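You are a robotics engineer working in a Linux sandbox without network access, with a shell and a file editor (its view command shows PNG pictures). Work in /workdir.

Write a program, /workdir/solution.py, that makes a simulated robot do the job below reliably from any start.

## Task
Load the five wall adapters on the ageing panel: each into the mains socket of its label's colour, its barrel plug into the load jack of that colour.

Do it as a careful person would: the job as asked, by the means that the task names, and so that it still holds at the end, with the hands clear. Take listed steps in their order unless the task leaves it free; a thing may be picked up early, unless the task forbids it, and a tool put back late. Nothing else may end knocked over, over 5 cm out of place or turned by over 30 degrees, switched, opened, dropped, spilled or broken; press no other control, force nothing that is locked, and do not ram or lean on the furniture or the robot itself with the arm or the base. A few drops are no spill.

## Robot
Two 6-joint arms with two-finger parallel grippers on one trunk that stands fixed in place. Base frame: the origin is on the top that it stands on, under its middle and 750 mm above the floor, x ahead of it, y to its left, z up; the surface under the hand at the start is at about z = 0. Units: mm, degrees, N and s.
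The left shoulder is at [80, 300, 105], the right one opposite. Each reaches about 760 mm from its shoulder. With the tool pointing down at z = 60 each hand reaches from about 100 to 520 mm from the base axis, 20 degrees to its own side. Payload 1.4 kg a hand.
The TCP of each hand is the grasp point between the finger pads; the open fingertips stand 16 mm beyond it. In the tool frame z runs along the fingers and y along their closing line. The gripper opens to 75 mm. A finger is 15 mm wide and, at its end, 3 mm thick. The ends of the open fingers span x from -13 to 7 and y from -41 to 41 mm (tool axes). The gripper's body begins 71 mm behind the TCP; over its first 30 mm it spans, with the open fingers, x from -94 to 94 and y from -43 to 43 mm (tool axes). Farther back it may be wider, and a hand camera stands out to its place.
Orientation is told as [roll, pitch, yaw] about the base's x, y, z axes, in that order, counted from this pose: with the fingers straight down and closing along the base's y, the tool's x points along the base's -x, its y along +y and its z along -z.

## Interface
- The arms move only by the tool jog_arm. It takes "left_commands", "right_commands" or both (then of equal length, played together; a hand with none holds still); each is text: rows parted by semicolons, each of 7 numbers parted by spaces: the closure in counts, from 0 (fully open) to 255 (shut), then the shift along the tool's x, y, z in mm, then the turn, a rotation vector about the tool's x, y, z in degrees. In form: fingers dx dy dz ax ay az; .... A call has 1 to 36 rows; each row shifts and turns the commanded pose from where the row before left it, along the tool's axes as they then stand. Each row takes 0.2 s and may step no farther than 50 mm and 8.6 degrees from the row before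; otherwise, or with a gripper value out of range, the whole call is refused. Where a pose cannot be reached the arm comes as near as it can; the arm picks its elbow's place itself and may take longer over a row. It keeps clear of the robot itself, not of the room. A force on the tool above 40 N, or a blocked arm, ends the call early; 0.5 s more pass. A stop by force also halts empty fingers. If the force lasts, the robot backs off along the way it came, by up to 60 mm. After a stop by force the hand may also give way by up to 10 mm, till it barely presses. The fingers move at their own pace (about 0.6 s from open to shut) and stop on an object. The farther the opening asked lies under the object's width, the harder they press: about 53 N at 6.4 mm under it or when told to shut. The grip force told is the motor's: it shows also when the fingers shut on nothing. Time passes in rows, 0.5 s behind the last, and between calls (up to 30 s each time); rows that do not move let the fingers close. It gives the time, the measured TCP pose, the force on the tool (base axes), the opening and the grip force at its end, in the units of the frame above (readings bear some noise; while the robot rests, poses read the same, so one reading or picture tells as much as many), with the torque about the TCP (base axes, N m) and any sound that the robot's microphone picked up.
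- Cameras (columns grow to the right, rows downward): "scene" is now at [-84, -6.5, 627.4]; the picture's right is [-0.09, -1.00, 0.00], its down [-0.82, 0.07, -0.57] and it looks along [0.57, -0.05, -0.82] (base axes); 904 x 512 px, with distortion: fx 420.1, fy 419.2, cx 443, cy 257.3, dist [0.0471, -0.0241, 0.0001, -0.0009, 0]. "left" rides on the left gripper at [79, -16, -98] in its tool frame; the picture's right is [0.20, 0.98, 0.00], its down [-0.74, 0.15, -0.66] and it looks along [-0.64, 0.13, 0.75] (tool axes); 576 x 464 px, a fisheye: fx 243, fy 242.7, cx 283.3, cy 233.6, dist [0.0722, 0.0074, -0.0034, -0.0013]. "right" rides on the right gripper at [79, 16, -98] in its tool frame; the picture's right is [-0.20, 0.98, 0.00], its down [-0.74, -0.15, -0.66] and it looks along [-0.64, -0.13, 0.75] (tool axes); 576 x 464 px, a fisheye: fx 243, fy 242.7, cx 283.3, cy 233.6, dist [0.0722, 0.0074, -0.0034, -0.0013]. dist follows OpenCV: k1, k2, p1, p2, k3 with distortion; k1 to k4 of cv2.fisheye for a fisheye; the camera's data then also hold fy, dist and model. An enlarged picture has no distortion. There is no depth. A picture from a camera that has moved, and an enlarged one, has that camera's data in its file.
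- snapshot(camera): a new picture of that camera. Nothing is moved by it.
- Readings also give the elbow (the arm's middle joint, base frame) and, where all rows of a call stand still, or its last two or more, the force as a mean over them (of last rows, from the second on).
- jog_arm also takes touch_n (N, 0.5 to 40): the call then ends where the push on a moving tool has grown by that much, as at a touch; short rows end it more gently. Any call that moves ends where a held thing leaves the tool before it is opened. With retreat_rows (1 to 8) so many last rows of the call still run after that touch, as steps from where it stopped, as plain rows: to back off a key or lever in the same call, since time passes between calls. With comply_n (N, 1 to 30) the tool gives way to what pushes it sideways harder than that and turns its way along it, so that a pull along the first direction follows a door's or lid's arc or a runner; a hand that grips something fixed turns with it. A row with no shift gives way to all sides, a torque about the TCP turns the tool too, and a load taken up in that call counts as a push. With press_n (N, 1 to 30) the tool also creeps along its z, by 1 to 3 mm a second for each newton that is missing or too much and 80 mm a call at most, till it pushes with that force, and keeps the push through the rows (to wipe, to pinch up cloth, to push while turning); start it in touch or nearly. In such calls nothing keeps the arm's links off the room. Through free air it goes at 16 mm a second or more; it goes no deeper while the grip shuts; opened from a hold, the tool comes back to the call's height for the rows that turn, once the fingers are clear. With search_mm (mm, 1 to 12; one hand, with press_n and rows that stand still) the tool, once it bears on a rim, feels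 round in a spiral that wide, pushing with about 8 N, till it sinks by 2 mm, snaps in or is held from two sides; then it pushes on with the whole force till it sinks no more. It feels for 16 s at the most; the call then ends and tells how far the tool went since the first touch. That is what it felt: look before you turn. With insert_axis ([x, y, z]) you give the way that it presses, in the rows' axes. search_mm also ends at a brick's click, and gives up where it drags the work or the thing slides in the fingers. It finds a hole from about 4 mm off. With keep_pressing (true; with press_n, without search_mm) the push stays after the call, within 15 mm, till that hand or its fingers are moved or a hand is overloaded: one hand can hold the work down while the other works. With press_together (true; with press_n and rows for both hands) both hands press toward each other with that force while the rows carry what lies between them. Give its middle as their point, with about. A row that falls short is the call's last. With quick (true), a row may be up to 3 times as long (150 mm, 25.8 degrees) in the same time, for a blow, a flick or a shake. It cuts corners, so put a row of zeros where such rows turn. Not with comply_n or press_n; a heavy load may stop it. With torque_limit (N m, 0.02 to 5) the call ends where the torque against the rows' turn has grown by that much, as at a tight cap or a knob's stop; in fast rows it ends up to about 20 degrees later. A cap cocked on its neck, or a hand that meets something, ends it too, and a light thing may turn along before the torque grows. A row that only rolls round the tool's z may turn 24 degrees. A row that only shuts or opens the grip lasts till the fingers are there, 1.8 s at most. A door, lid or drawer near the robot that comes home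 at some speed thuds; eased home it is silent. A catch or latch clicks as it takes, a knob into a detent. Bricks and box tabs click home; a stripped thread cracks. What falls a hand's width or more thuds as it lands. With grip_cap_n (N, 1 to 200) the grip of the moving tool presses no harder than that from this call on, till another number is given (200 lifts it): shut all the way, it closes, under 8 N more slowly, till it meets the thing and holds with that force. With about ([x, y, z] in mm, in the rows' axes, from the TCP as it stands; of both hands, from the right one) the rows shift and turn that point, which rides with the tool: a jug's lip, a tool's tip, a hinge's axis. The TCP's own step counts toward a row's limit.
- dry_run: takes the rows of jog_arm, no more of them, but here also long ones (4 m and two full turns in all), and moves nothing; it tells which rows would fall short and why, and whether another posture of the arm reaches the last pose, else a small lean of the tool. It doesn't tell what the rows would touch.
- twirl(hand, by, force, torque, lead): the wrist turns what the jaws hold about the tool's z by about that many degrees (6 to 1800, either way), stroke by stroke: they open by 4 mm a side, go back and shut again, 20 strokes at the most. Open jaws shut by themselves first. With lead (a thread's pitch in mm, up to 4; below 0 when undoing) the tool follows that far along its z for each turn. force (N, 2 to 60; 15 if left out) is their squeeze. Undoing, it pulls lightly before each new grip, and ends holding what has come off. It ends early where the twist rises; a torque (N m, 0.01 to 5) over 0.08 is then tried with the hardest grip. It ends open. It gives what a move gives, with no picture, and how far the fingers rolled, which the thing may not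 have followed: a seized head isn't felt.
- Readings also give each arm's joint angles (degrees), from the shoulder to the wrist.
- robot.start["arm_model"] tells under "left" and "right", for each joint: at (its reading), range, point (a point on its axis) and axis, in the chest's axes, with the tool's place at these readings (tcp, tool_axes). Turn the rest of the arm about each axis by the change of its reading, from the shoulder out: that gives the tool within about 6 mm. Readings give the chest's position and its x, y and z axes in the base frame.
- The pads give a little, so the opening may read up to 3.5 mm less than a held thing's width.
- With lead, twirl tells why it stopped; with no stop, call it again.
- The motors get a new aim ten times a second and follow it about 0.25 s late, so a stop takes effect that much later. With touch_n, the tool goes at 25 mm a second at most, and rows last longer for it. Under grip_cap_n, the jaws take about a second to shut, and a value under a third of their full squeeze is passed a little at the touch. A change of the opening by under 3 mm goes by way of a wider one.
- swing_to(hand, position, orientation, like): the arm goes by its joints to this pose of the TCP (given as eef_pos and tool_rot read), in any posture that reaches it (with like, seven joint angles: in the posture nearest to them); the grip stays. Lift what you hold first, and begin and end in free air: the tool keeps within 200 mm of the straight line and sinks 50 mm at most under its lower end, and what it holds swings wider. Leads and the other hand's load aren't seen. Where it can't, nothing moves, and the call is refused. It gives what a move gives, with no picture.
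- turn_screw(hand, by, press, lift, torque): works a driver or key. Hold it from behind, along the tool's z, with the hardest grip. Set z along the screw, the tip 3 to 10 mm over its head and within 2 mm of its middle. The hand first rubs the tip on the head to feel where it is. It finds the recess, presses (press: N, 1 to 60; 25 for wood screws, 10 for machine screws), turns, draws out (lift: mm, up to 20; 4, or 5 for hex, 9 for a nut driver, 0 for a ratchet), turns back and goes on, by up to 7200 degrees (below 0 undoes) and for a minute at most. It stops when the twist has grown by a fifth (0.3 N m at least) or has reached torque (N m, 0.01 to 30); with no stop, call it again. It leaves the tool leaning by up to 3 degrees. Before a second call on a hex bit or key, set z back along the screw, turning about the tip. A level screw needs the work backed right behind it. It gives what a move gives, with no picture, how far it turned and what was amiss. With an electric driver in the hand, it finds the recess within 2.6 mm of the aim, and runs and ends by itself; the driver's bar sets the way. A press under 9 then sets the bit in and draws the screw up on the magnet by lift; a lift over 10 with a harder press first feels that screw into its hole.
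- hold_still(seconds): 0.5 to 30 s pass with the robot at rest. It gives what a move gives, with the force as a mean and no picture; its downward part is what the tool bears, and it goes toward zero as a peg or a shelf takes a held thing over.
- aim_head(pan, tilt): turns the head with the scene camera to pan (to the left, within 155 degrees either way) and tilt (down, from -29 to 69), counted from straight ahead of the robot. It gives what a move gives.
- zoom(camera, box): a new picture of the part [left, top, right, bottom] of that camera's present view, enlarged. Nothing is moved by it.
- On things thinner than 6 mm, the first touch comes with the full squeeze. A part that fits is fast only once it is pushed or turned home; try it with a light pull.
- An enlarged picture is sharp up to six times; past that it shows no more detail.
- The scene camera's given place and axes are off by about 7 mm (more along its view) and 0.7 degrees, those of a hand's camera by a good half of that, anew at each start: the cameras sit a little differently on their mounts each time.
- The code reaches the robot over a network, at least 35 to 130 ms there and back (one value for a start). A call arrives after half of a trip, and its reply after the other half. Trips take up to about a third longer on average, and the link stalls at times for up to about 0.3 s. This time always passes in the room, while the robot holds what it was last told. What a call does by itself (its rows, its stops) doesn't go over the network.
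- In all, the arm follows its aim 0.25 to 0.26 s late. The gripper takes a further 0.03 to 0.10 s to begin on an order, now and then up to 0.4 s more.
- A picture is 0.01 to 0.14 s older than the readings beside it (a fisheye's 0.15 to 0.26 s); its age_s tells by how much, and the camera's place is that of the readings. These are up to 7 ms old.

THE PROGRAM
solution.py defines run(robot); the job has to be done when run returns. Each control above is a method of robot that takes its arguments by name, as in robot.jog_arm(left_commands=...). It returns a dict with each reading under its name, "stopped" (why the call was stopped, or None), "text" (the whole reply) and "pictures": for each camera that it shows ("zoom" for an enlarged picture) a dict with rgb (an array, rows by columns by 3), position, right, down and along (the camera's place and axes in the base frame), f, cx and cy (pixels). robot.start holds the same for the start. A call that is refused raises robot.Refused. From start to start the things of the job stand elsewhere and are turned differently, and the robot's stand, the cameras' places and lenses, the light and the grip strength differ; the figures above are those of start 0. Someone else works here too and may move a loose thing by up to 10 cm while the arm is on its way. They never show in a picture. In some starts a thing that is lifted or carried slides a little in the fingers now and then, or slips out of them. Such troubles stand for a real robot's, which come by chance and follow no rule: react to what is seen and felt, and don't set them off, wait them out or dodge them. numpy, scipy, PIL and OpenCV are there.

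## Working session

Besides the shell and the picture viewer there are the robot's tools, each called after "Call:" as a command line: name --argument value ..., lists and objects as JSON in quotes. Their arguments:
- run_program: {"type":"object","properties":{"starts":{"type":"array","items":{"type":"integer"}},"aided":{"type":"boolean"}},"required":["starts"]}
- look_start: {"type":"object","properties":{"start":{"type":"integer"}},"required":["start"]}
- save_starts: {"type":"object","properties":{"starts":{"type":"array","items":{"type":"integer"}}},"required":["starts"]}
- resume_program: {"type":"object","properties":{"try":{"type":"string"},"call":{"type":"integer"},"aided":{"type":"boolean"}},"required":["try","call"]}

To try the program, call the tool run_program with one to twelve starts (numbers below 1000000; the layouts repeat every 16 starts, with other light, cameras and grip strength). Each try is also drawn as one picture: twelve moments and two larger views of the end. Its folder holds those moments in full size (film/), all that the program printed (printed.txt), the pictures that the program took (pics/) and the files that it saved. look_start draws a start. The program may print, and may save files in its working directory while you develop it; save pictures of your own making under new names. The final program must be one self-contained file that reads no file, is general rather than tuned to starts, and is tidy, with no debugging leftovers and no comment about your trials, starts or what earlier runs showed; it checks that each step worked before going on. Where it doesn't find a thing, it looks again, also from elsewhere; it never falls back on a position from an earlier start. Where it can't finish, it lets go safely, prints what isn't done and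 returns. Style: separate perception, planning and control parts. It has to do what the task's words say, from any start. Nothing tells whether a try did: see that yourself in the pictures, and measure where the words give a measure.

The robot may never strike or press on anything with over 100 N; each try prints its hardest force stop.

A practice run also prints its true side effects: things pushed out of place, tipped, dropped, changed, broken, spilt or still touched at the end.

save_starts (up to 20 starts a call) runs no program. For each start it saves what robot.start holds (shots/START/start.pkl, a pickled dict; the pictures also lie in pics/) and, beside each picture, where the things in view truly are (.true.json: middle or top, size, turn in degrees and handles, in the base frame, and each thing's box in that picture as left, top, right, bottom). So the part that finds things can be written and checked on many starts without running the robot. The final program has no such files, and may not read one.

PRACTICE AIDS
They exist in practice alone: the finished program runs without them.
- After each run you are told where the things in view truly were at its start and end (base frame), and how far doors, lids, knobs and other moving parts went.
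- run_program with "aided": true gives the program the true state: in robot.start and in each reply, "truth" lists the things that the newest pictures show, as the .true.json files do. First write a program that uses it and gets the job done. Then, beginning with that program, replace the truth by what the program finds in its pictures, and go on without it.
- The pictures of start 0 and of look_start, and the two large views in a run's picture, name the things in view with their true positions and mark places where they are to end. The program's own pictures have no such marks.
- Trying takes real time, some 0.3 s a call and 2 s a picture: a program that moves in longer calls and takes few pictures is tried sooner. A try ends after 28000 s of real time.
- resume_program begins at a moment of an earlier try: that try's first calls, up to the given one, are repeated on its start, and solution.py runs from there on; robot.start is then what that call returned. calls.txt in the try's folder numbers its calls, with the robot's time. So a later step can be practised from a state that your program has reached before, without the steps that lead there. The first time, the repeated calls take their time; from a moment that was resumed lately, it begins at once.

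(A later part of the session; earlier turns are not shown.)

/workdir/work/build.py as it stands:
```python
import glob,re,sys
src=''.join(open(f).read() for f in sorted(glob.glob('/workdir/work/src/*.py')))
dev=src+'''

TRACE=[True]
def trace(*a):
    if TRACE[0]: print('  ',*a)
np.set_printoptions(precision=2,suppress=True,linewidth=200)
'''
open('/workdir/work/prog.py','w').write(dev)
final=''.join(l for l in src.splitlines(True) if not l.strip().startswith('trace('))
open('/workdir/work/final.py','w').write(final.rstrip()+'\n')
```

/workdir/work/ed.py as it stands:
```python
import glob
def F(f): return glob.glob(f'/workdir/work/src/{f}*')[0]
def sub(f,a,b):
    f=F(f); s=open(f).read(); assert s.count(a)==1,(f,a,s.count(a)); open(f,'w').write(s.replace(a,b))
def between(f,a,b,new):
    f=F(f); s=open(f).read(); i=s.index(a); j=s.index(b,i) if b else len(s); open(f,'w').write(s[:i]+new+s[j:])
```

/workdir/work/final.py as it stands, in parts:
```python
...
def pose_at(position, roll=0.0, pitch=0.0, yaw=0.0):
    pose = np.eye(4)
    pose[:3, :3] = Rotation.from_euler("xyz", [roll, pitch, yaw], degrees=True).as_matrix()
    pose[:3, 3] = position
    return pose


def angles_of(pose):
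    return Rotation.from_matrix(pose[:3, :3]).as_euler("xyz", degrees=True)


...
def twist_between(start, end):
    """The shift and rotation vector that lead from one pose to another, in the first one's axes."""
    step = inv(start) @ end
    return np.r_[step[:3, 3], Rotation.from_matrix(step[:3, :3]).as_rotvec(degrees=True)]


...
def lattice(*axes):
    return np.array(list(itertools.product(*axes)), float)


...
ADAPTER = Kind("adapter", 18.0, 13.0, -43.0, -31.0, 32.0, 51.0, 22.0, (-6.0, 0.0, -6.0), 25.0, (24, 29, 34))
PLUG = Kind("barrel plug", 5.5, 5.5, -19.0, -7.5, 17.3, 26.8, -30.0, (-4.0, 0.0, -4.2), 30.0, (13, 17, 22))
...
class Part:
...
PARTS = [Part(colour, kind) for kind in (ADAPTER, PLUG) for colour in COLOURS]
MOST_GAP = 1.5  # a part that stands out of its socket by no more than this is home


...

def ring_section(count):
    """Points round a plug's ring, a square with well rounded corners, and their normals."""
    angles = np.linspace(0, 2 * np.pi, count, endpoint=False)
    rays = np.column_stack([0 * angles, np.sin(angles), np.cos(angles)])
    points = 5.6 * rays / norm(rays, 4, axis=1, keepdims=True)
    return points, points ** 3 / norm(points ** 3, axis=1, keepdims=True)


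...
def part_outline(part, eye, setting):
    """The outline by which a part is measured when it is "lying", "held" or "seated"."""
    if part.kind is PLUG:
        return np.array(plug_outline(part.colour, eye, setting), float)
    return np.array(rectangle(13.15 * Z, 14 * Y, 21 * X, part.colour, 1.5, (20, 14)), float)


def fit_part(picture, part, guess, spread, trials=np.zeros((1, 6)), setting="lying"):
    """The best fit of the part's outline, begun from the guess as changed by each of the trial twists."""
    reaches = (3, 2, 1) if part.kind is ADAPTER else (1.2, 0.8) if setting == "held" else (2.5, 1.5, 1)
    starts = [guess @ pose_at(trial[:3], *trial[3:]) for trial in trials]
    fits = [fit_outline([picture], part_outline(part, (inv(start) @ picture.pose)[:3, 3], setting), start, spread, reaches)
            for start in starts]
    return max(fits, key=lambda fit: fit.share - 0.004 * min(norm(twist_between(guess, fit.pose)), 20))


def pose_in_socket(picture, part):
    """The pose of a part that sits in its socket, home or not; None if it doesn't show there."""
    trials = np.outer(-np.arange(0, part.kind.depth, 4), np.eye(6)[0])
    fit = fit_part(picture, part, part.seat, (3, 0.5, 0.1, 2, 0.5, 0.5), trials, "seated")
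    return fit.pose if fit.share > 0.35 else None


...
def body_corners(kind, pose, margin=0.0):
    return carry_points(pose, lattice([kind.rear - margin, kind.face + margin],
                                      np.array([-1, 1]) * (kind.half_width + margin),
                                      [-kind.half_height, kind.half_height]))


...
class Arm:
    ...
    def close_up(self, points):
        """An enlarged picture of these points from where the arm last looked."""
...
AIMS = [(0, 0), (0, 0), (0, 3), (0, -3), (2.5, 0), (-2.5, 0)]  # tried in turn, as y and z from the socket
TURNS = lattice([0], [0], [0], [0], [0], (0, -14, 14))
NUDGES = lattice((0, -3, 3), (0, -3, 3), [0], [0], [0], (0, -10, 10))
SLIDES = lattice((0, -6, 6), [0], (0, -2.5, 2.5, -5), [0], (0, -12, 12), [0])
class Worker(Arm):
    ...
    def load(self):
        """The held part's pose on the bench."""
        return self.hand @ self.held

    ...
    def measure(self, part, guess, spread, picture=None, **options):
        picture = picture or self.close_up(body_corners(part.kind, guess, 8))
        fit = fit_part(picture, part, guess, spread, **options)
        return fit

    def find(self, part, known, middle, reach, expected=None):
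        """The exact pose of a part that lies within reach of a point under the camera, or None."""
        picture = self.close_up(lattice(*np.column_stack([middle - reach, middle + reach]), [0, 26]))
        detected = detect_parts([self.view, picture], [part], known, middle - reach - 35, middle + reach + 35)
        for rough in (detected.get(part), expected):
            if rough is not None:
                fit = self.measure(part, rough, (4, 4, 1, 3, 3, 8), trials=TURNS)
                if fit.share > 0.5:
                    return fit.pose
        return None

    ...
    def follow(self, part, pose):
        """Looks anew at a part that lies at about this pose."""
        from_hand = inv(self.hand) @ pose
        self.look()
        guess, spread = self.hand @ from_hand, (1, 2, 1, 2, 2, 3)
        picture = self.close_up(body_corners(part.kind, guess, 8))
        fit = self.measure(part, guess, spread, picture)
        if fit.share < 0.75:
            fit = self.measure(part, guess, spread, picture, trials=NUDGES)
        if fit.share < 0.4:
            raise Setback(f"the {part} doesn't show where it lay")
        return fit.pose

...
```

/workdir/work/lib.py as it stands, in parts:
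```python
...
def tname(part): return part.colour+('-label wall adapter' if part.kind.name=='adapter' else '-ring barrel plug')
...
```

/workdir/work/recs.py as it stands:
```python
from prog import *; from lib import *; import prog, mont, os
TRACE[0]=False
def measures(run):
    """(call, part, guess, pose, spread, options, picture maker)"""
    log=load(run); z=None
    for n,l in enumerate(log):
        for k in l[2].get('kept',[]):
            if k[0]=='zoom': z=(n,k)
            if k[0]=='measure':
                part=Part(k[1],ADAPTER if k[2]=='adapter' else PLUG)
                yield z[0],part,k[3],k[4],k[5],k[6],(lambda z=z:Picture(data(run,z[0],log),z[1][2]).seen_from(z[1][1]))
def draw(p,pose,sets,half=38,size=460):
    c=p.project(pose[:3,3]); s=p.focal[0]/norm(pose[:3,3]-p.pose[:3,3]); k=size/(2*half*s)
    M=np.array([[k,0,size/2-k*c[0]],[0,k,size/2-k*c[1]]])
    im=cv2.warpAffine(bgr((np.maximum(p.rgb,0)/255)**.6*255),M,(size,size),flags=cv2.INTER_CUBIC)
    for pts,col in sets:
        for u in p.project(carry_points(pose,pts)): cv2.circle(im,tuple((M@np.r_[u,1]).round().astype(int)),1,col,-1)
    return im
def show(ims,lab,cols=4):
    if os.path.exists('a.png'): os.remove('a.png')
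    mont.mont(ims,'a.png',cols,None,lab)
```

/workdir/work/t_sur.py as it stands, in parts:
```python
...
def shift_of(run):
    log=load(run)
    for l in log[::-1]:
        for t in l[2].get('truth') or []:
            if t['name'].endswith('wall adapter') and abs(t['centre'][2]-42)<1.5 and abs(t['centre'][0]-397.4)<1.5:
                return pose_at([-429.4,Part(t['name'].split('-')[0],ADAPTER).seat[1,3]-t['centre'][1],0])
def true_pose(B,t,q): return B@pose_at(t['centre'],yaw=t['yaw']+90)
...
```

```bash
cd /workdir/work && python3 - <<'E'
from ed import *
sub('c_','''def pose_in_socket(''','''def pose_on_bench(picture, part, rough):
    """The exact pose of a loose part, which may be turned round or propped up; None if it doesn't show."""
    headings = (0,) if part.kind is ADAPTER else (0, 180)
    trials = [(0, 0, 0, 0, 0, heading + turn) for heading in headings for turn in (0, -14, 14)]
    fit = fit_part(picture, part, rough, (4, 4, 1, 3, 3, 8), trials)
    if fit.share < GOOD_SHARE:
        eye = (inv(rough) @ picture.pose)[:3, 3]
        trials = [(*lift * eye / eye[2], *angles) for lift, *angles in lattice((0, 14), (0, -28, 28), (0, -16, 16), headings)]
        propped = fit_part(picture, part, rough, (4, 4, 4, 10, 8, 10), trials)
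        fit = propped if propped.share > fit.share + 0.05 else fit
    trace("@", "measure", part.colour, part.kind.name, rough, fit.pose, (4,), {})
    trace("on bench", round(fit.share, 2), fit.pose[:3, 3], angles_of(fit.pose))
    return fit.pose if fit.share > 0.4 else None


def pose_in_socket(''')
sub('c_','''def ring_section(''','''GOOD_SHARE = 0.7  # of an outline's points that lie on edges when nothing is amiss


def ring_section(''')
sub('c_','trials=np.zeros((1, 6)), setting','trials=((0,) * 6,), setting')
sub('g_','''            if rough is not None:
                fit = self.measure(part, rough, (4, 4, 1, 3, 3, 8), trials=TURNS)
                if fit.share > 0.5:
                    return fit.pose
''','''            if rough is not None:
                pose = pose_on_bench(self.close_up(body_corners(part.kind, rough, 8)), part, rough)
                if pose is not None:
                    return pose
''')
sub('g_','''TURNS = lattice([0], [0], [0], [0], [0], (0, -14, 14))
''','')
sub('g_','''MOST_GAP = 1.5  # a part that stands out of its socket by no more than this is home
''','')
sub('g_','''        if fit.share < 0.75:
            fit = self.measure(part, guess, spread, picture, trials=NUDGES)
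        if fit.share < 0.4:''','''        if fit.share < GOOD_SHARE:
            fit = self.measure(part, guess, spread, picture, trials=NUDGES)
        if fit.share < 0.3:''')
E
python3 build.py; cat > t_find.py <<'E'
from recs import *; import sys,time; from t_sur import shift_of,true_pose
sh=[0]
prog.trace=lambda *a: sh.__setitem__(0,a[1]) if a[0]=='on bench' else None
ims=[];lab=[];E={ADAPTER:[],PLUG:[]}
for run in sys.argv[1:]:
    log=load(run); B=shift_of(run); truth={}; TR={}
    for n,l in enumerate(log):
        for t in l[2].get('truth') or []: truth[t['name']]=t
        TR[n]=dict(truth)
    last=None
    for n,part,g,pose,sp,op,pic in measures(run):
        if sp[0]!=4: continue
        T=true_pose(B,TR[n][tname(part)],part)
        key=(str(part),*T[:3,3].round(),round(angles_of(g)[2]/40))
        if key==last: continue
        last=key; p=pic(); t=time.time(); q=pose_on_bench(p,part,g); t=time.time()-t
        e=None if q is None else np.r_[(q@pose_at(3.5*X*(part.kind is PLUG)*0))[:3,3]-T[:3,3],(angles_of(q)[2]-angles_of(T)[2]+180)%360-180]
        if q is None or norm(e[:3])>5 or abs(e[3])>8 or sh[0]<.6:
            print(run,n,part,sh[0],e if e is None else e.round(),angles_of(q).round() if q is not None else '',f'{t:.1f}s')
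            q=g if q is None else q
            ims.append(draw(p,q,[(part_outline(part,(inv(q)@p.pose)[:3,3],'lying')[:,0],(0,255,0))],size=310)); lab.append(f'{run[-1]} {n} {sh[0]}')
        else: E[part.kind].append([*e,sh[0]])
for k,v in E.items(): print(k.name,len(v),*np.percentile(v,[2,50,98],axis=0))
if ims: show(ims[:24],lab[:24],6)
E
python3 t_find.py 013_start{2,3,4,5,6,7,8,9} 014_start{7,9}
```

```text
013_start2 263 white adapter 0.84 [ 8.  2.  1. -0.] [ 0. -2. 16.] 0.0s
013_start2 315 white barrel plug 0.88 [  1.  -2.  -0. 180.] [ 1.  0. 41.] 0.1s
013_start2 506 yellow barrel plug 0.88 [   2.   -3.   -1. -171.] [-1.  1. 48.] 0.1s
013_start2 604 blue barrel plug 0.84 [ 5.  3. -1. -0.] [  1.   0. -77.] 0.1s
013_start3 314 white barrel plug 0.77 [   1.   -0.   -1. -180.] [ 1.  1. 13.] 0.1s
013_start3 562 yellow barrel plug 0.87 [  -0.   -4.    1. -167.] [-0.  1. 48.] 0.1s
013_start3 654 blue barrel plug 0.83 [ 4.  3. -1.  1.] [  0.   0. -80.] 0.1s
013_start4 332 white barrel plug 0.76 [  3.  -1.  -1. 180.] [-5. -4. 24.] 0.1s
013_start4 371 white barrel plug 0.82 [   3.    1.   -1. -180.] [-1. 16. -8.] 0.1s
013_start4 404 white barrel plug 0.57 [   5.    0.   -3. -176.] [ 5. 15. -0.] 0.5s
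013_start4 597 yellow barrel plug 0.91 [   2.   -3.   -0. -173.] [-0.  1. 47.] 0.1s
013_start4 704 blue barrel plug 0.82 [ 6.  5. -1. -0.] [ -0.   1. -79.] 0.1s
013_start5 331 white barrel plug 0.83 [  1.  -2.   0. 180.] [ 1.  1. 40.] 0.1s
013_start5 531 yellow barrel plug 0.9 [   2.   -1.   -0. -178.] [ 0.  1. 46.] 0.1s
013_start5 624 blue barrel plug 0.89 [ 4.  3. -2.  0.] [ -0.  -0. -79.] 0.1s
013_start6 367 white barrel plug 0.89 [ -1.  -2.   5. 179.] [-57.   3.  29.] 0.5s
013_start6 396 white barrel plug 0.95 [ -0.  -2.   4. 180.] [-52.   3.  29.] 0.5s
013_start6 416 white barrel plug 0.85 [   2.   -1.   -2. -180.] [-42.   0.  28.] 0.5s
013_start6 448 white barrel plug 0.83 [  3.   2.  -0. 179.] [ -2.  18. -58.] 0.6s
013_start6 487 white barrel plug 0.85 [   4.    3.    1. -180.] [  1.  16. -58.] 0.5s
013_start6 674 yellow barrel plug 0.86 [   1.   -2.   -0. -179.] [ 1.  0. 47.] 0.1s
013_start6 694 yellow barrel plug 0.9 [   1.   -3.    1. -180.] [-22.   1.  45.] 0.1s
013_start6 746 blue adapter 1.0 [ 3.  4. -0.  0.] [  0.  -0. -61.] 0.0s
013_start6 794 blue barrel plug 0.62 [  5.   3.  -1. 179.] [   0.   -3. -120.] 0.5s
013_start6 855 blue barrel plug 0.61 [  5.   2.  -1. 179.] [  -0.   -3. -120.] 0.5s
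013_start6 888 blue barrel plug 0.73 [  4.   4.   0. 180.] [-19.   0. -55.] 0.5s
013_start6 936 white barrel plug 0.73 [  5.   3.  -4. 178.] [  1.  11. -98.] 0.1s
013_start6 968 white barrel plug 0.81 [  4.   1.  -1. 179.] [ -2.  21. -13.] 0.1s
013_start7 304 white barrel plug 0.46 [ 4. -2. -7.  3.] [  30.   -1. -173.] 0.4s
013_start7 403 white barrel plug 0.18 None  0.5s
013_start7 404 white barrel plug 0.0 None  0.5s
013_start7 413 white barrel plug 0.51 [   3.   -3.   -1. -179.] [ 0. -6. 62.] 0.4s
013_start7 431 white barrel plug 0.0 None  0.4s
013_start7 476 white barrel plug 0.78 [  3.  -4.  -1. 179.] [ 1. -4. 60.] 0.1s
013_start7 486 white barrel plug 0.61 [  2.  -5.   0. 178.] [-4. -2. 59.] 0.5s
013_start7 496 white barrel plug 0.79 [  3.  -5.  -0. 179.] [ 2. -4. 60.] 0.1s
013_start7 506 white barrel plug 0.38 None  0.6s
013_start7 507 white barrel plug 0.68 [  3.  -4.  -1. 179.] [-1. -2. 60.] 0.6s
013_start7 550 white barrel plug 0.79 [   2.  -11.    5. -180.] [44.  3. 73.] 0.7s
013_start7 551 white barrel plug 0.57 [  -3.  -26.   18. -178.] [-41.   9.  75.] 0.5s
013_start7 566 white barrel plug 0.84 [  3.  -7.   3. 180.] [44.  1. 73.] 0.5s
013_start7 567 white barrel plug 0.59 [ 3. -6.  2. -0.] [ -43.    0. -107.] 0.5s
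013_start7 582 white barrel plug 0.87 [  3.  -6.   1. 180.] [-46.   1.  73.] 0.5s
013_start7 583 white barrel plug 0.79 [   3.   -6.    2. -180.] [44.  1. 73.] 0.5s
013_start7 598 white barrel plug 0.82 [   3.   -7.    2. -180.] [44.  1. 73.] 0.5s
013_start7 599 white barrel plug 0.46 [-10. -44.  35. 177.] [-52.  15.  70.] 0.5s
013_start7 614 white barrel plug 0.84 [  4.  -6.   2. 180.] [-46.   1.  73.] 0.5s
013_start7 615 white barrel plug 0.59 [   0.  -15.    9. -179.] [-45.   4.  74.] 0.5s
013_start7 630 white barrel plug 0.84 [  3.  -7.   3. 180.] [44.  1. 73.] 0.5s
013_start7 631 white barrel plug 0.8 [   3.   -7.    2. -180.] [44.  1. 73.] 0.5s
013_start7 646 white barrel plug 0.83 [   3.   -7.    2. -180.] [-46.   2.  73.] 0.5s
013_start7 647 white barrel plug 0.84 [   3.   -6.    1. -180.] [43.  1. 73.] 0.6s
013_start7 662 white barrel plug 0.83 [  3.  -6.   1. 180.] [-46.   1.  73.] 0.6s
013_start7 663 white barrel plug 0.81 [   3.   -6.    1. -180.] [43.  1. 73.] 0.6s
013_start7 678 white barrel plug 0.84 [   3.   -7.    2. -180.] [44.  1. 73.] 0.6s
013_start7 679 white barrel plug 0.84 [   3.   -6.    1. -180.] [44.  1. 73.] 0.6s
013_start7 694 white barrel plug 0.88 [   3.   -6.    2. -180.] [44.  1. 73.] 0.5s
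013_start7 695 white barrel plug 0.86 [   3.   -6.    1. -180.] [44.  1. 73.] 0.6s
013_start7 710 white barrel plug 0.84 [  3.  -7.   3. 180.] [-46.   1.  73.] 0.6s
013_start7 711 white barrel plug 0.6 [ 3. -7.  3. -1.] [ -44.   -0. -108.] 0.6s
013_start7 726 white barrel plug 0.85 [   3.   -6.    3. -180.] [44.  1. 73.] 0.6s
013_start7 727 white barrel plug 0.62 [   2.   -9.    5. -179.] [41.  3. 74.] 0.6s
013_start7 742 white barrel plug 0.85 [  3.  -6.   2. 180.] [-46.   1.  73.] 0.6s
013_start7 743 white barrel plug 0.42 [  -6.  -36.   25. -173.] [-44.   3.  80.] 0.6s
013_start7 758 white barrel plug 0.86 [  3.  -5.   1. 180.] [-46.   1.  73.] 0.6s
013_start7 759 white barrel plug 0.84 [   3.   -5.    1. -180.] [44.  1. 73.] 0.5s
013_start7 774 white barrel plug 0.84 [   2.   -8.    3. -180.] [44.  1. 73.] 0.5s
013_start7 775 white barrel plug 0.85 [  3.  -5.  -0. 180.] [44.  1. 73.] 0.5s
013_start7 790 white barrel plug 0.84 [  3.  -6.   1. 180.] [-46.   1.  73.] 0.6s
013_start7 791 white barrel plug 0.77 [  2. -10.   4. 179.] [43.  3. 72.] 0.5s
013_start7 806 white barrel plug 0.84 [  3.  -6.   1. 180.] [-46.   1.  73.] 0.7s
013_start7 807 white barrel plug 0.71 [  3.  -7.   3. 180.] [43.  2. 73.] 0.5s
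013_start7 822 white barrel plug 0.85 [  3.  -6.   1. 180.] [44.  1. 73.] 0.5s
013_start7 823 white barrel plug 0.84 [   4.   -5.    1. -180.] [44.  1. 73.] 0.6s
013_start7 838 white barrel plug 0.86 [   3.   -6.    1. -180.] [-46.   1.  73.] 0.6s
013_start7 839 white barrel plug 0.76 [   3.   -7.    2. -180.] [43.  1. 73.] 0.6s
013_start7 854 white barrel plug 0.82 [   2.   -9.    4. -180.] [44.  2. 73.] 0.5s
013_start7 855 white barrel plug 0.46 [  -3.  -24.   16. -178.] [-49.   4.  75.] 0.5s
013_start7 870 white barrel plug 0.84 [   3.   -6.    1. -180.] [-46.   1.  73.] 0.5s
013_start7 871 white barrel plug 0.82 [   3.   -5.    1. -180.] [44.  1. 73.] 0.5s
013_start7 886 white barrel plug 0.84 [  3.  -6.   1. 180.] [-46.   1.  73.] 0.5s
013_start7 887 white barrel plug 0.82 [  4.  -4.  -1. 180.] [44.  0. 73.] 0.5s
013_start7 902 white barrel plug 0.82 [  3.  -6.   2. 180.] [-46.   1.  73.] 0.6s
013_start7 903 white barrel plug 0.63 [ -6. -31.  24. 179.] [-48.   9.  72.] 0.6s
013_start7 918 white barrel plug 0.84 [   2.   -7.    3. -180.] [44.  1. 73.] 0.5s
013_start7 919 white barrel plug 0.56 [   2.  -10.    4. -177.] [45. -1. 76.] 0.6s
013_start7 934 white barrel plug 0.82 [   3.   -6.    2. -180.] [44.  1. 73.] 0.6s
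013_start7 935 white barrel plug 0.75 [ -5. -29.  21. 180.] [44.  8. 73.] 0.6s
013_start7 950 white barrel plug 0.84 [   3.   -6.    1. -180.] [-46.   1.  73.] 0.5s
013_start7 951 white barrel plug 0.82 [  4.  -4.  -0. 180.] [44.  1. 73.] 0.5s
013_start7 966 white barrel plug 0.84 [  3.  -6.   1. 180.] [-46.   1.  73.] 0.5s
013_start7 967 white barrel plug 0.51 [ 3. -5.  2. -0.] [  48.    1. -107.] 0.6s
013_start7 982 white barrel plug 0.85 [   3.   -6.    1. -180.] [-46.   1.  73.] 0.8s
013_start7 983 white barrel plug 0.73 [   0.  -13.    7. -180.] [43.  3. 73.] 0.6s
013_start7 998 white barrel plug 0.85 [   3.   -7.    2. -180.] [-46.   1.  73.] 0.6s
013_start7 999 white barrel plug 0.82 [   2.   -9.    4. -180.] [-46.   2.  73.] 0.5s
013_start7 1014 white barrel plug 0.83 [  3.  -6.   1. 180.] [-46.   1.  73.] 0.5s
013_start7 1015 white barrel plug 0.83 [   3.   -6.    1. -180.] [43.  1. 73.] 0.6s
013_start8 314 white barrel plug 0.84 [  2.  -2.  -1. 179.] [-2.  1. 40.] 0.1s
013_start8 502 yellow barrel plug 0.82 [   1.   -2.   -1. -169.] [ 0.  0. 49.] 0.1s
013_start8 522 yellow barrel plug 0.99 [   1.   -3.    0. -179.] [40.  1. 52.] 0.6s
013_start8 568 yellow barrel plug 0.81 [   1.   -5.    3. -179.] [26.  2. 54.] 0.1s
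013_start8 676 blue barrel plug 0.87 [ 4.  4. -1. -0.] [  1.   1. -77.] 0.1s
013_start8 719 yellow barrel plug 0.75 [  2.  -3.  -1. 180.] [-0.  1. 54.] 0.1s
013_start9 313 white barrel plug 0.4 [   5.    2.   -6. -162.] [ 82. -25.  44.] 0.7s
013_start9 372 green barrel plug 0.65 [ 2.  1. -1. 23.] [  1.  -0. -12.] 0.4s
013_start9 418 white barrel plug 0.36 None  0.5s
013_start9 428 white barrel plug 0.7 [  1.   3.  -2. -83.] [  2.  -2. -37.] 0.1s
013_start9 464 white barrel plug 0.48 [9. 2. 1. 2.] [ -17.   -2. -172.] 0.6s
013_start9 507 white barrel plug 0.29 None  0.5s
013_start9 539 white barrel plug 0.32 None  0.5s
013_start9 545 white barrel plug 0.32 None  0.5s
013_start9 550 white barrel plug 0.37 None  0.6s
013_start9 590 white barrel plug 0.36 None  0.4s
013_start9 601 white barrel plug 0.33 None  0.5s
013_start9 606 white barrel plug 0.33 None  0.5s
013_start9 617 white barrel plug 0.35 None  0.5s
013_start9 622 white barrel plug 0.32 None  0.5s
013_start9 632 white barrel plug 0.29 None  0.5s
013_start9 638 white barrel plug 0.31 None  0.5s
013_start9 649 white barrel plug 0.3 None  0.5s
013_start9 654 white barrel plug 0.32 None  0.5s
013_start9 664 white barrel plug 0.27 None  0.4s
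013_start9 703 white barrel plug 0.34 None  0.5s
013_start9 724 white barrel plug 0.73 [ 3.  5.  1. -0.] [ -4.   1. -87.] 0.1s
013_start9 734 white barrel plug 0.35 None  0.5s
013_start9 735 white barrel plug 0.54 [ 4.  5. -1.  1.] [ -5.  14. -86.] 0.5s
013_start9 740 white barrel plug 0.33 None  0.5s
013_start9 750 white barrel plug 0.21 None  0.4s
013_start9 791 white barrel plug 0.32 None  0.6s
013_start9 802 white barrel plug 0.34 None  0.5s
013_start9 812 white barrel plug 0.31 None  0.6s
013_start9 813 white barrel plug 0.32 None  0.6s
013_start9 842 white barrel plug 0.37 None  0.6s
013_start9 920 yellow barrel plug 0.85 [   2.   -3.    0. -167.] [-1.  0. 48.] 0.1s
013_start9 1015 blue barrel plug 0.82 [ 6.  3. -2.  0.] [  1.  -0. -78.] 0.1s
013_start9 1061 white barrel plug 0.32 None  0.6s
013_start9 1062 white barrel plug 0.35 None  0.6s
013_start9 1077 white barrel plug 0.31 None  0.8s
013_start9 1110 white barrel plug 0.32 None  0.6s
013_start9 1111 white barrel plug 0.26 None  0.5s
013_start9 1126 white barrel plug 0.26 None  0.5s
013_start9 1127 white barrel plug 0.28 None  0.5s
013_start9 1166 white barrel plug 0.25 None  0.5s
013_start9 1172 white barrel plug 0.3 None  0.5s
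013_start9 1182 white barrel plug 0.28 None  0.6s
013_start9 1206 white barrel plug 0.24 None  0.6s
013_start9 1217 white barrel plug 0.64 [ 5.  3.  1. -1.] [ -2.  -2. -68.] 0.5s
013_start9 1345 white barrel plug 0.0 None  0.4s
014_start7 661 blue barrel plug 0.78 [ 6.  2. -2.  0.] [  0.   0. -78.] 0.1s
014_start9 301 white adapter 0.76 [10.  3.  1. -1.] [-0.  2. 22.] 0.0s
014_start9 683 blue barrel plug 0.84 [ 5.  3. -2.  1.] [  1.   0. -77.] 0.1s
adapter 67 [-0.27 -1.69 -2.23 -0.48  0.99] [ 0.69  0.28 -0.19 -0.06  1.  ] [2.77 2.97 1.45 0.47 1.  ]
barrel plug 47 [ 0.23 -2.19 -2.46 -0.72  0.71] [ 2.06  0.86 -0.91  0.13  0.83] [3.84 2.52 0.8  0.84 0.94]
```

View /workdir/work/a.png

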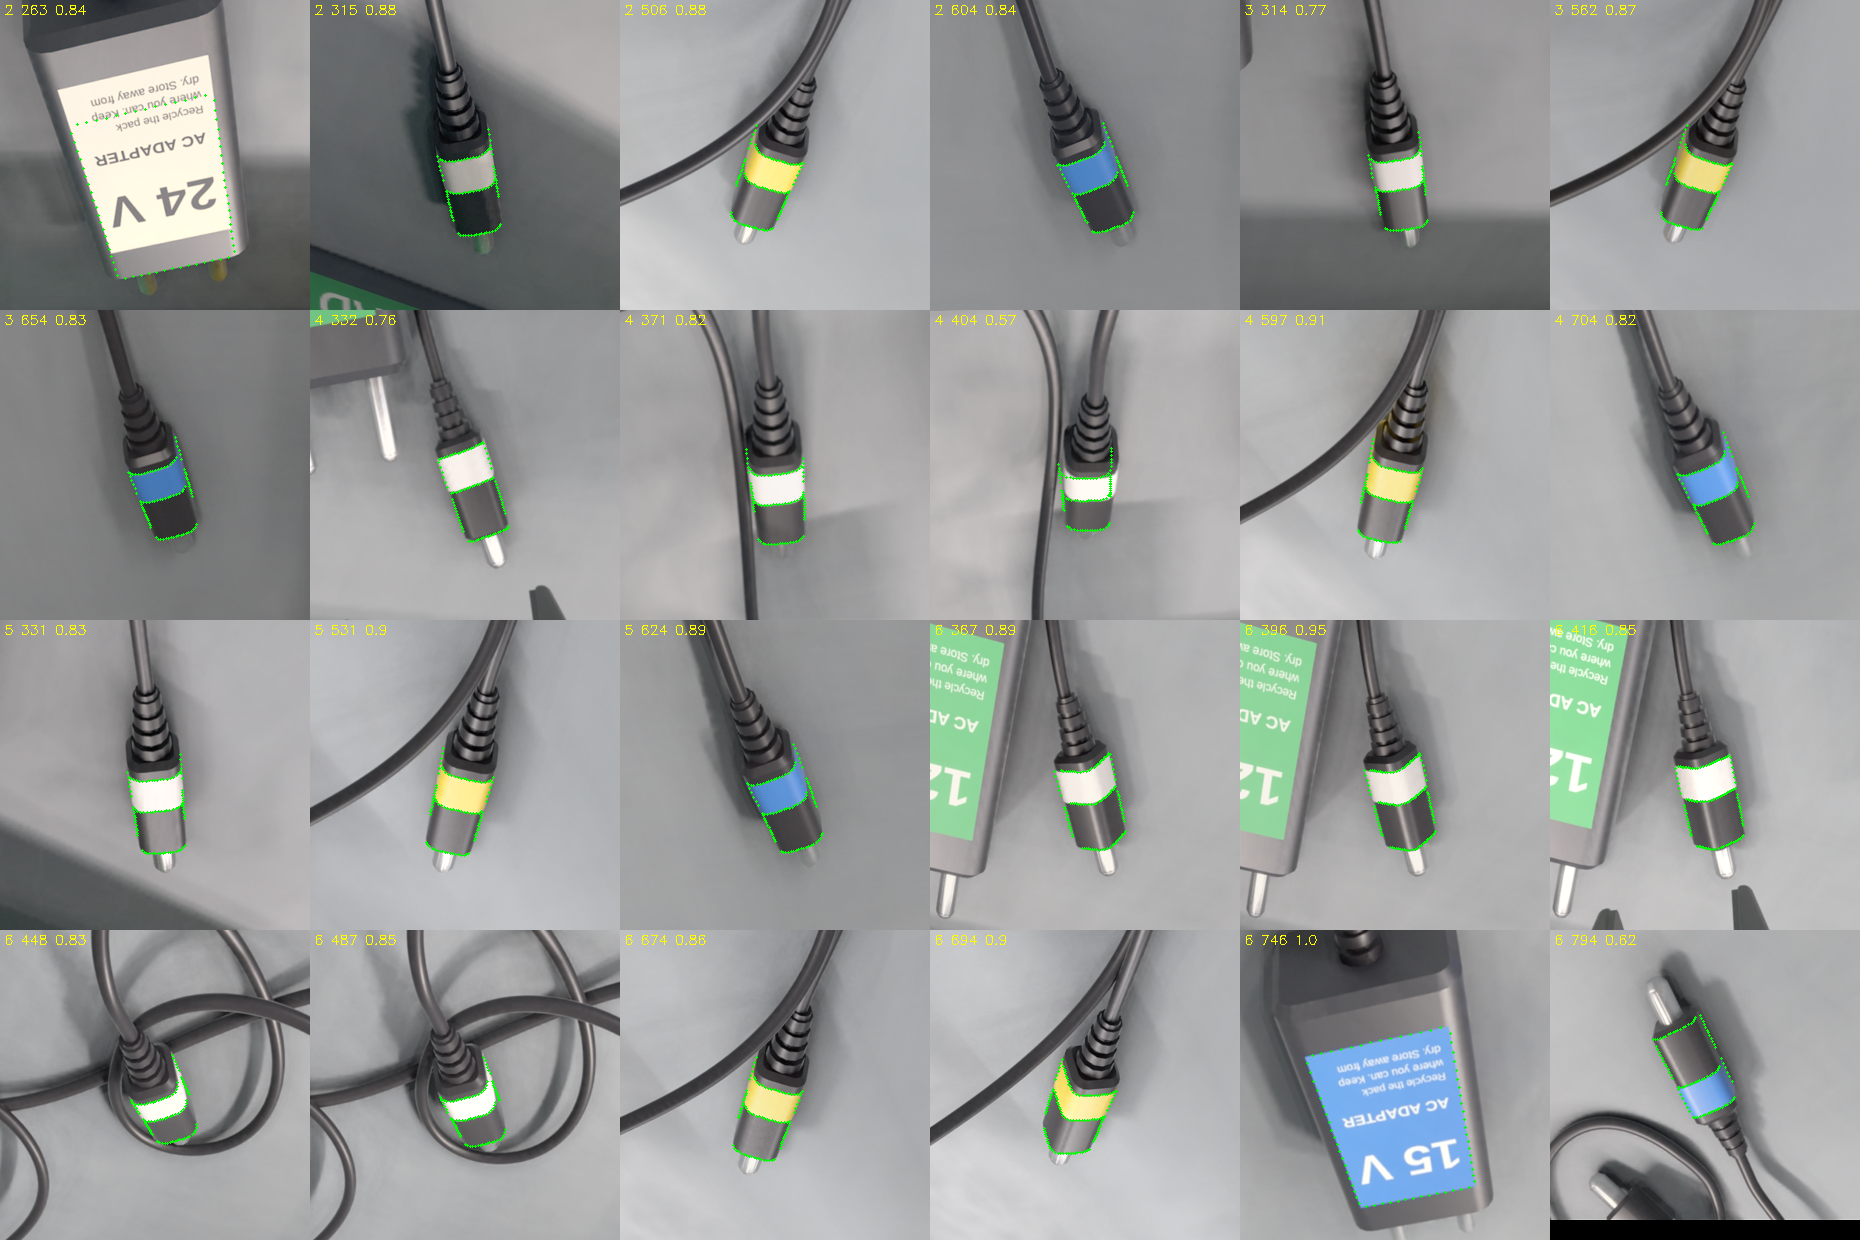

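```bash
cd /workdir/work && python3 - <<'E'
import re,glob,numpy as np
S={}
for f in sorted(glob.glob('../runs/01[34]_*/trace.txt')):
    held=False
    for l in open(f):
        if 'MOVE' in l: k='plug' if 'plug' in l else 'adapter'; held=False; c=l.split()[2]
        if '] width' in l: held=True
        m=re.match(r'\[(\d+)\] measure ([\d.]+)',l)
        if m and (k=='adapter' or held): S.setdefault((k,held),[]).append((float(m[2]),f[10]+'.'+f[17],int(m[1]),c))
for k,v in S.items():
    v.sort(); print(k,len(v),np.percentile([x[0] for x in v],[2,5,10,25,50]),v[:12])
E
```

```text
('adapter', False) 222 [0.81  0.941 0.97  0.99  1.   ] [(0.51, '4.9', 308, 'white'), (0.76, '3.2', 267, 'white'), (0.76, '4.9', 301, 'white'), (0.78, '4.9', 305, 'white'), (0.81, '3.2', 279, 'white'), (0.81, '4.9', 308, 'white'), (0.84, '3.2', 263, 'white'), (0.84, '3.2', 270, 'white'), (0.84, '3.2', 273, 'white'), (0.84, '3.2', 276, 'white'), (0.94, '3.4', 258, 'white'), (0.94, '4.7', 235, 'blue')]
('adapter', True) 420 [0.6338 0.839  0.97   0.99   1.    ] [(0.06, '4.9', 566, 'yellow'), (0.1, '3.7', 59, 'yellow'), (0.24, '3.6', 645, 'yellow'), (0.38, '3.7', 59, 'yellow'), (0.51, '4.9', 569, 'yellow'), (0.6, '4.7', 414, 'green'), (0.6, '4.9', 566, 'yellow'), (0.61, '3.9', 313, 'white'), (0.63, '4.9', 319, 'white'), (0.64, '3.7', 304, 'white'), (0.68, '3.4', 290, 'white'), (0.68, '3.5', 502, 'yellow')]
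('plug', True) 392 [0.09 0.41 0.55 0.82 0.95] [(0.0, '3.4', 534, 'green'), (0.0, '3.7', 389, 'green'), (0.0, '3.9', 1345, 'white'), (0.05, '3.3', 505, 'green'), (0.05, '3.8', 442, 'green'), (0.05, '4.7', 472, 'green'), (0.09, '3.5', 471, 'green'), (0.09, '3.6', 611, 'green'), (0.09, '4.9', 503, 'green'), (0.18, '3.8', 439, 'green'), (0.18, '3.9', 404, 'green'), (0.23, '3.2', 446, 'green')]
```

```bash
cd /workdir/work && cat > sm.py <<'E'
# sm.py 14.9:566,569 ... : the recorded fits
from recs import *; import sys
ims=[];lab=[]
for a in sys.argv[1:]:
    r,cs=a.split(':'); run='%03d_start%s'%(int(r.split('.')[0]),r.split('.')[1]); M={m[0]:m for m in measures(run)}
    for c in map(int,cs.split(',')):
        n,part,g,pose,sp,op,pic=M[max(k for k in M if k<=c)]; p=pic(); s='held' if op.get('held') else op.get('setting','lying')
        ims.append(draw(p,pose,[(part_outline(part,(inv(pose)@p.pose)[:3,3],s)[:,0],(255,0,255))],half=48 if part.kind is ADAPTER else 24,size=310)); lab.append(f'{r} {n}')
show(ims,lab,min(6,len(ims)))
E
python3 sm.py 14.9:563,566,569,319 13.7:59 13.6:645 14.7:414 13.4:290,534 14.7:472 13.3:505 13.8:439; grep "^\[56[0-9]\]" ../runs/014_start9/trace.txt | grep "measure\|tip" | cut -c1-130;  grep "^\[41[0-9]\]" ../runs/014_start7/trace.txt | grep "measure\|tip" | cut -c1-130
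```

```text
[566] measure 0.06 [-64.43 135.27 41.51] [0.47 -0.82 0.82] [-0.12 -0.53 -0.06 0.12 -1.05 0.62]
[566] measure 0.6 [-50.02 136.08 25.74] [0.27 3.77 0.39] [14.36 0.13 -15.77 -0.09 3.54 0.16]
[569] measure 0.51 [-55.86 138.08 35.09] [0.55 -2.25 0.91] [1.32 0.15 0.83 -0.17 -3.22 1.02]
[569] measure 1.0 [-72.81 137.91 34.08] [0.77 -3.56 0.31] [-15.62 -0.05 -0.47 0.04 -4.54 0.45]
[569] tip [-17.91 2.18 -4.76 0.78 -3.56 0.33]
[414] measure 0.6 [-66.1 20.64 37.53] [3.25 2.72 -1.26] [1.54 0.88 -2.75 3.85 2.24 -1.18]
[414] measure 1.0 [-67.47 19.73 36.37] [-0.61 0.2 -0.4 ] [0.18 -0.02 -3.94 -0.04 -0.25 -0.27]
[417] measure 0.97 [-57.58 20.08 39.34] [-0.59 0.68 -0.15] [0.11 -0.04 -0.02 -0.25 -0.01 -0.23]
[417] tip [-2.58 -2.05 -3.26 -0.59 0.68 -0.15]
```

View /workdir/work/a.png

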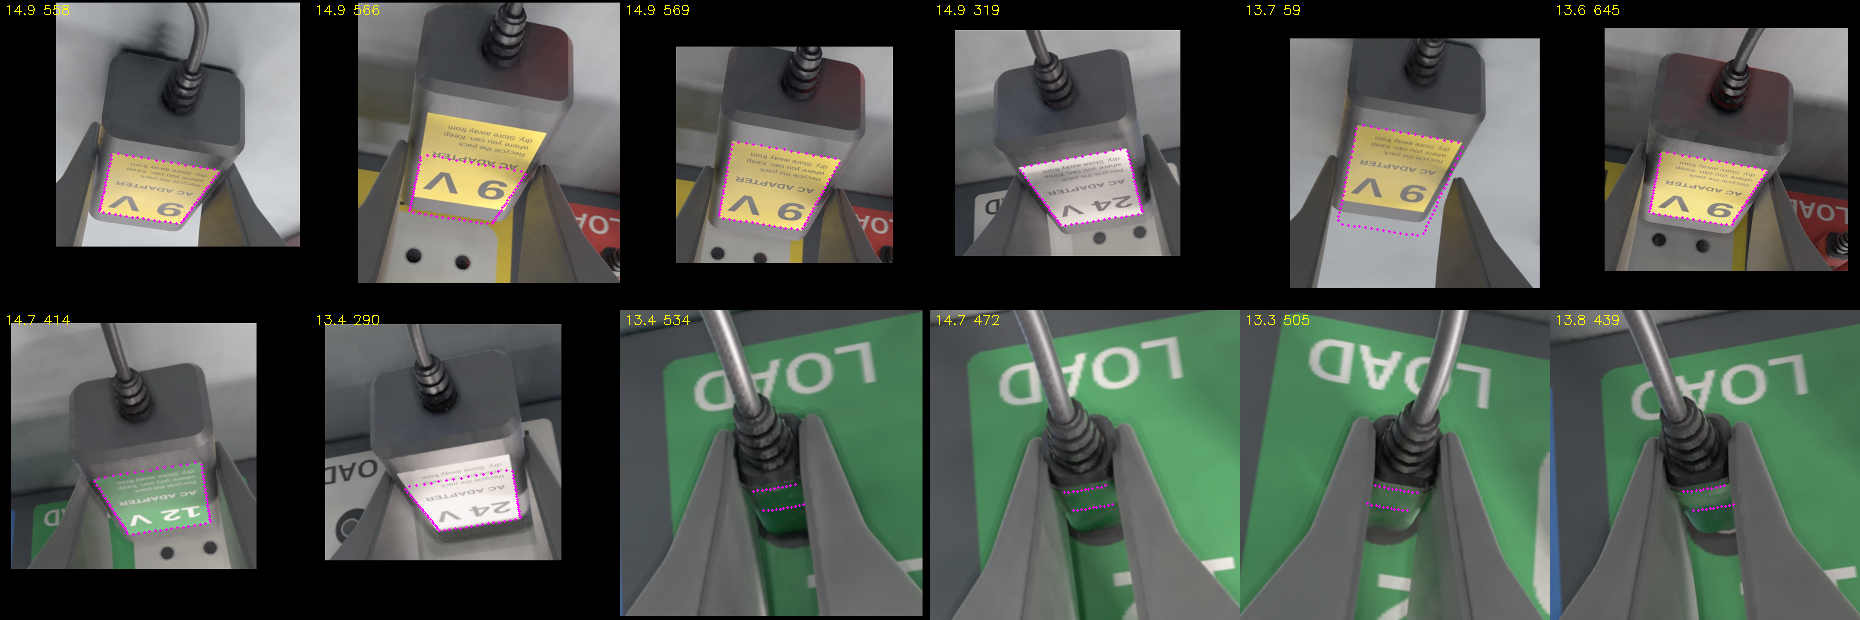

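```bash
cd /workdir/work && cat > t_slide.py <<'E'
from recs import *; import sys; from t_sur import shift_of,true_pose
for run in sys.argv[1:]:
    log=load(run); B=shift_of(run); prev=None; out=[]; z=None; truth={}
    for n,l in enumerate(log):
        for t in l[2].get('truth') or []: truth[t['name']]=t
        ms=[k for k in l[2].get('kept',[]) if k[0]=='measure']
        for k in l[2].get('kept',[]):
            if k[0]=='zoom': z=k[1]
        if not ms: continue
        k=ms[-1]; part=Part(k[1],ADAPTER if k[2]=='adapter' else PLUG)
        if not(k[6].get('held') or k[6].get('setting')=='held'): prev=None; continue
        c=(inv(z)@true_pose(B,truth[tname(part)],part))[:3,3]; R=(inv(z)@k[3])[:3,:3]
        if prev is not None and norm(d:=R.T@(c-prev))>3.8: out.append(f'{n} {part.colour[0] if part.kind is PLUG else part.colour[0].upper()} {d.round().astype(int)} fit {twist_between(k[3],k[4])[[0,2,4]].round().astype(int)}')
        prev=c
    print(run,'; '.join(out))
E
python3 t_slide.py 013_start{2,3,4,5,6,7,8,9} 014_start{7,9} | sed 's/  */ /g' | cut -c1-520
```

```text
013_start2 59 Y [-2 3 -3] fit [0 0 0]; 124 R [-1 -2 -6] fit [0 0 0]; 532 y [-2 -5 -1] fit [0 0 0]; 624 b [-2 5 -1] fit [0 0 0]
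013_start3 221 b [ 2 -1 4] fit [0 0 0]; 487 g [2 3 1] fit [0 0 1]; 536 Y [ 4 0 -1] fit [0 0 0]; 622 B [5 0 0] fit [0 0 0]; 671 b [-4 4 -4] fit [0 0 0]
013_start4 245 B [-1 -1 -6] fit [ 2 -4 5]; 275 W [ 0 1 -5] fit [ 8 -5 1]; 433 w [ 4 0 -1] fit [0 0 0]; 525 g [0 4 1] fit [0 0 0]; 724 b [-3 7 -2] fit [0 0 0]
013_start5 240 b [ 4 -2 2] fit [0 0 0]; 271 B [-2 -4 -1] fit [0 0 0]; 502 Y [ 2 0 -5] fit [ 0 -4 0]; 641 b [-4 5 0] fit [0 0 0]
013_start6 223 b [-2 1 5] fit [0 0 0]; 254 B [-3 2 -3] fit [0 0 0]; 434 w [ 4 -4 -3] fit [0 1 0]; 508 w [ 2 0 -4] fit [0 0 0]; 645 Y [ 0 0 -9] fit [ 0 -8 1]; 765 B [-1 4 0] fit [0 0 0]; 874 b [-6 2 0] fit [0 0 0]; 907 b [ 1 5 -3] fit [0 0 0]; 955 w [-5 5 0] fit [0 0 0]
013_start7 59 Y [ -4 -2 -17] fit [ -3 -12 -11]; 245 B [-5 0 -2] fit [0 0 0]
013_start8 647 B [-1 0 -4] fit [0 0 0]; 696 b [-2 4 -1] fit [0 0 0]
013_start9 215 b [-1 -2 3] fit [0 0 0]; 248 B [-1 -2 -4] fit [ 2 -4 5]; 451 w [-10 -2 0] fit [0 0 0]; 493 w [-14 -3 1] fit [0 0 0]; 888 Y [ 1 1 -5] fit [ 0 -2 0]; 943 y [-2 -4 0] fit [0 0 0]; 983 B [5 0 0] fit [0 0 0]; 1038 b [-3 7 -3] fit [0 0 0]; 1237 w [-7 -7 -1] fit [0 0 0]
014_start7 414 G [ 2 0 -4] fit [ 0 -4 0]; 504 y [ 3 -2 1] fit [0 0 0]; 629 B [ 5 2 -4] fit [0 0 0]; 681 b [-1 7 -2] fit [0 0 0]
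014_start9 288 w [ 0 -1 4] fit [0 0 0]; 566 Y [ -1 0 -20] fit [ 14 -16 4]; 654 B [ 6 0 -1] fit [ 0 -2 -1]; 703 b [-2 6 -1] fit [0 0 0]
```

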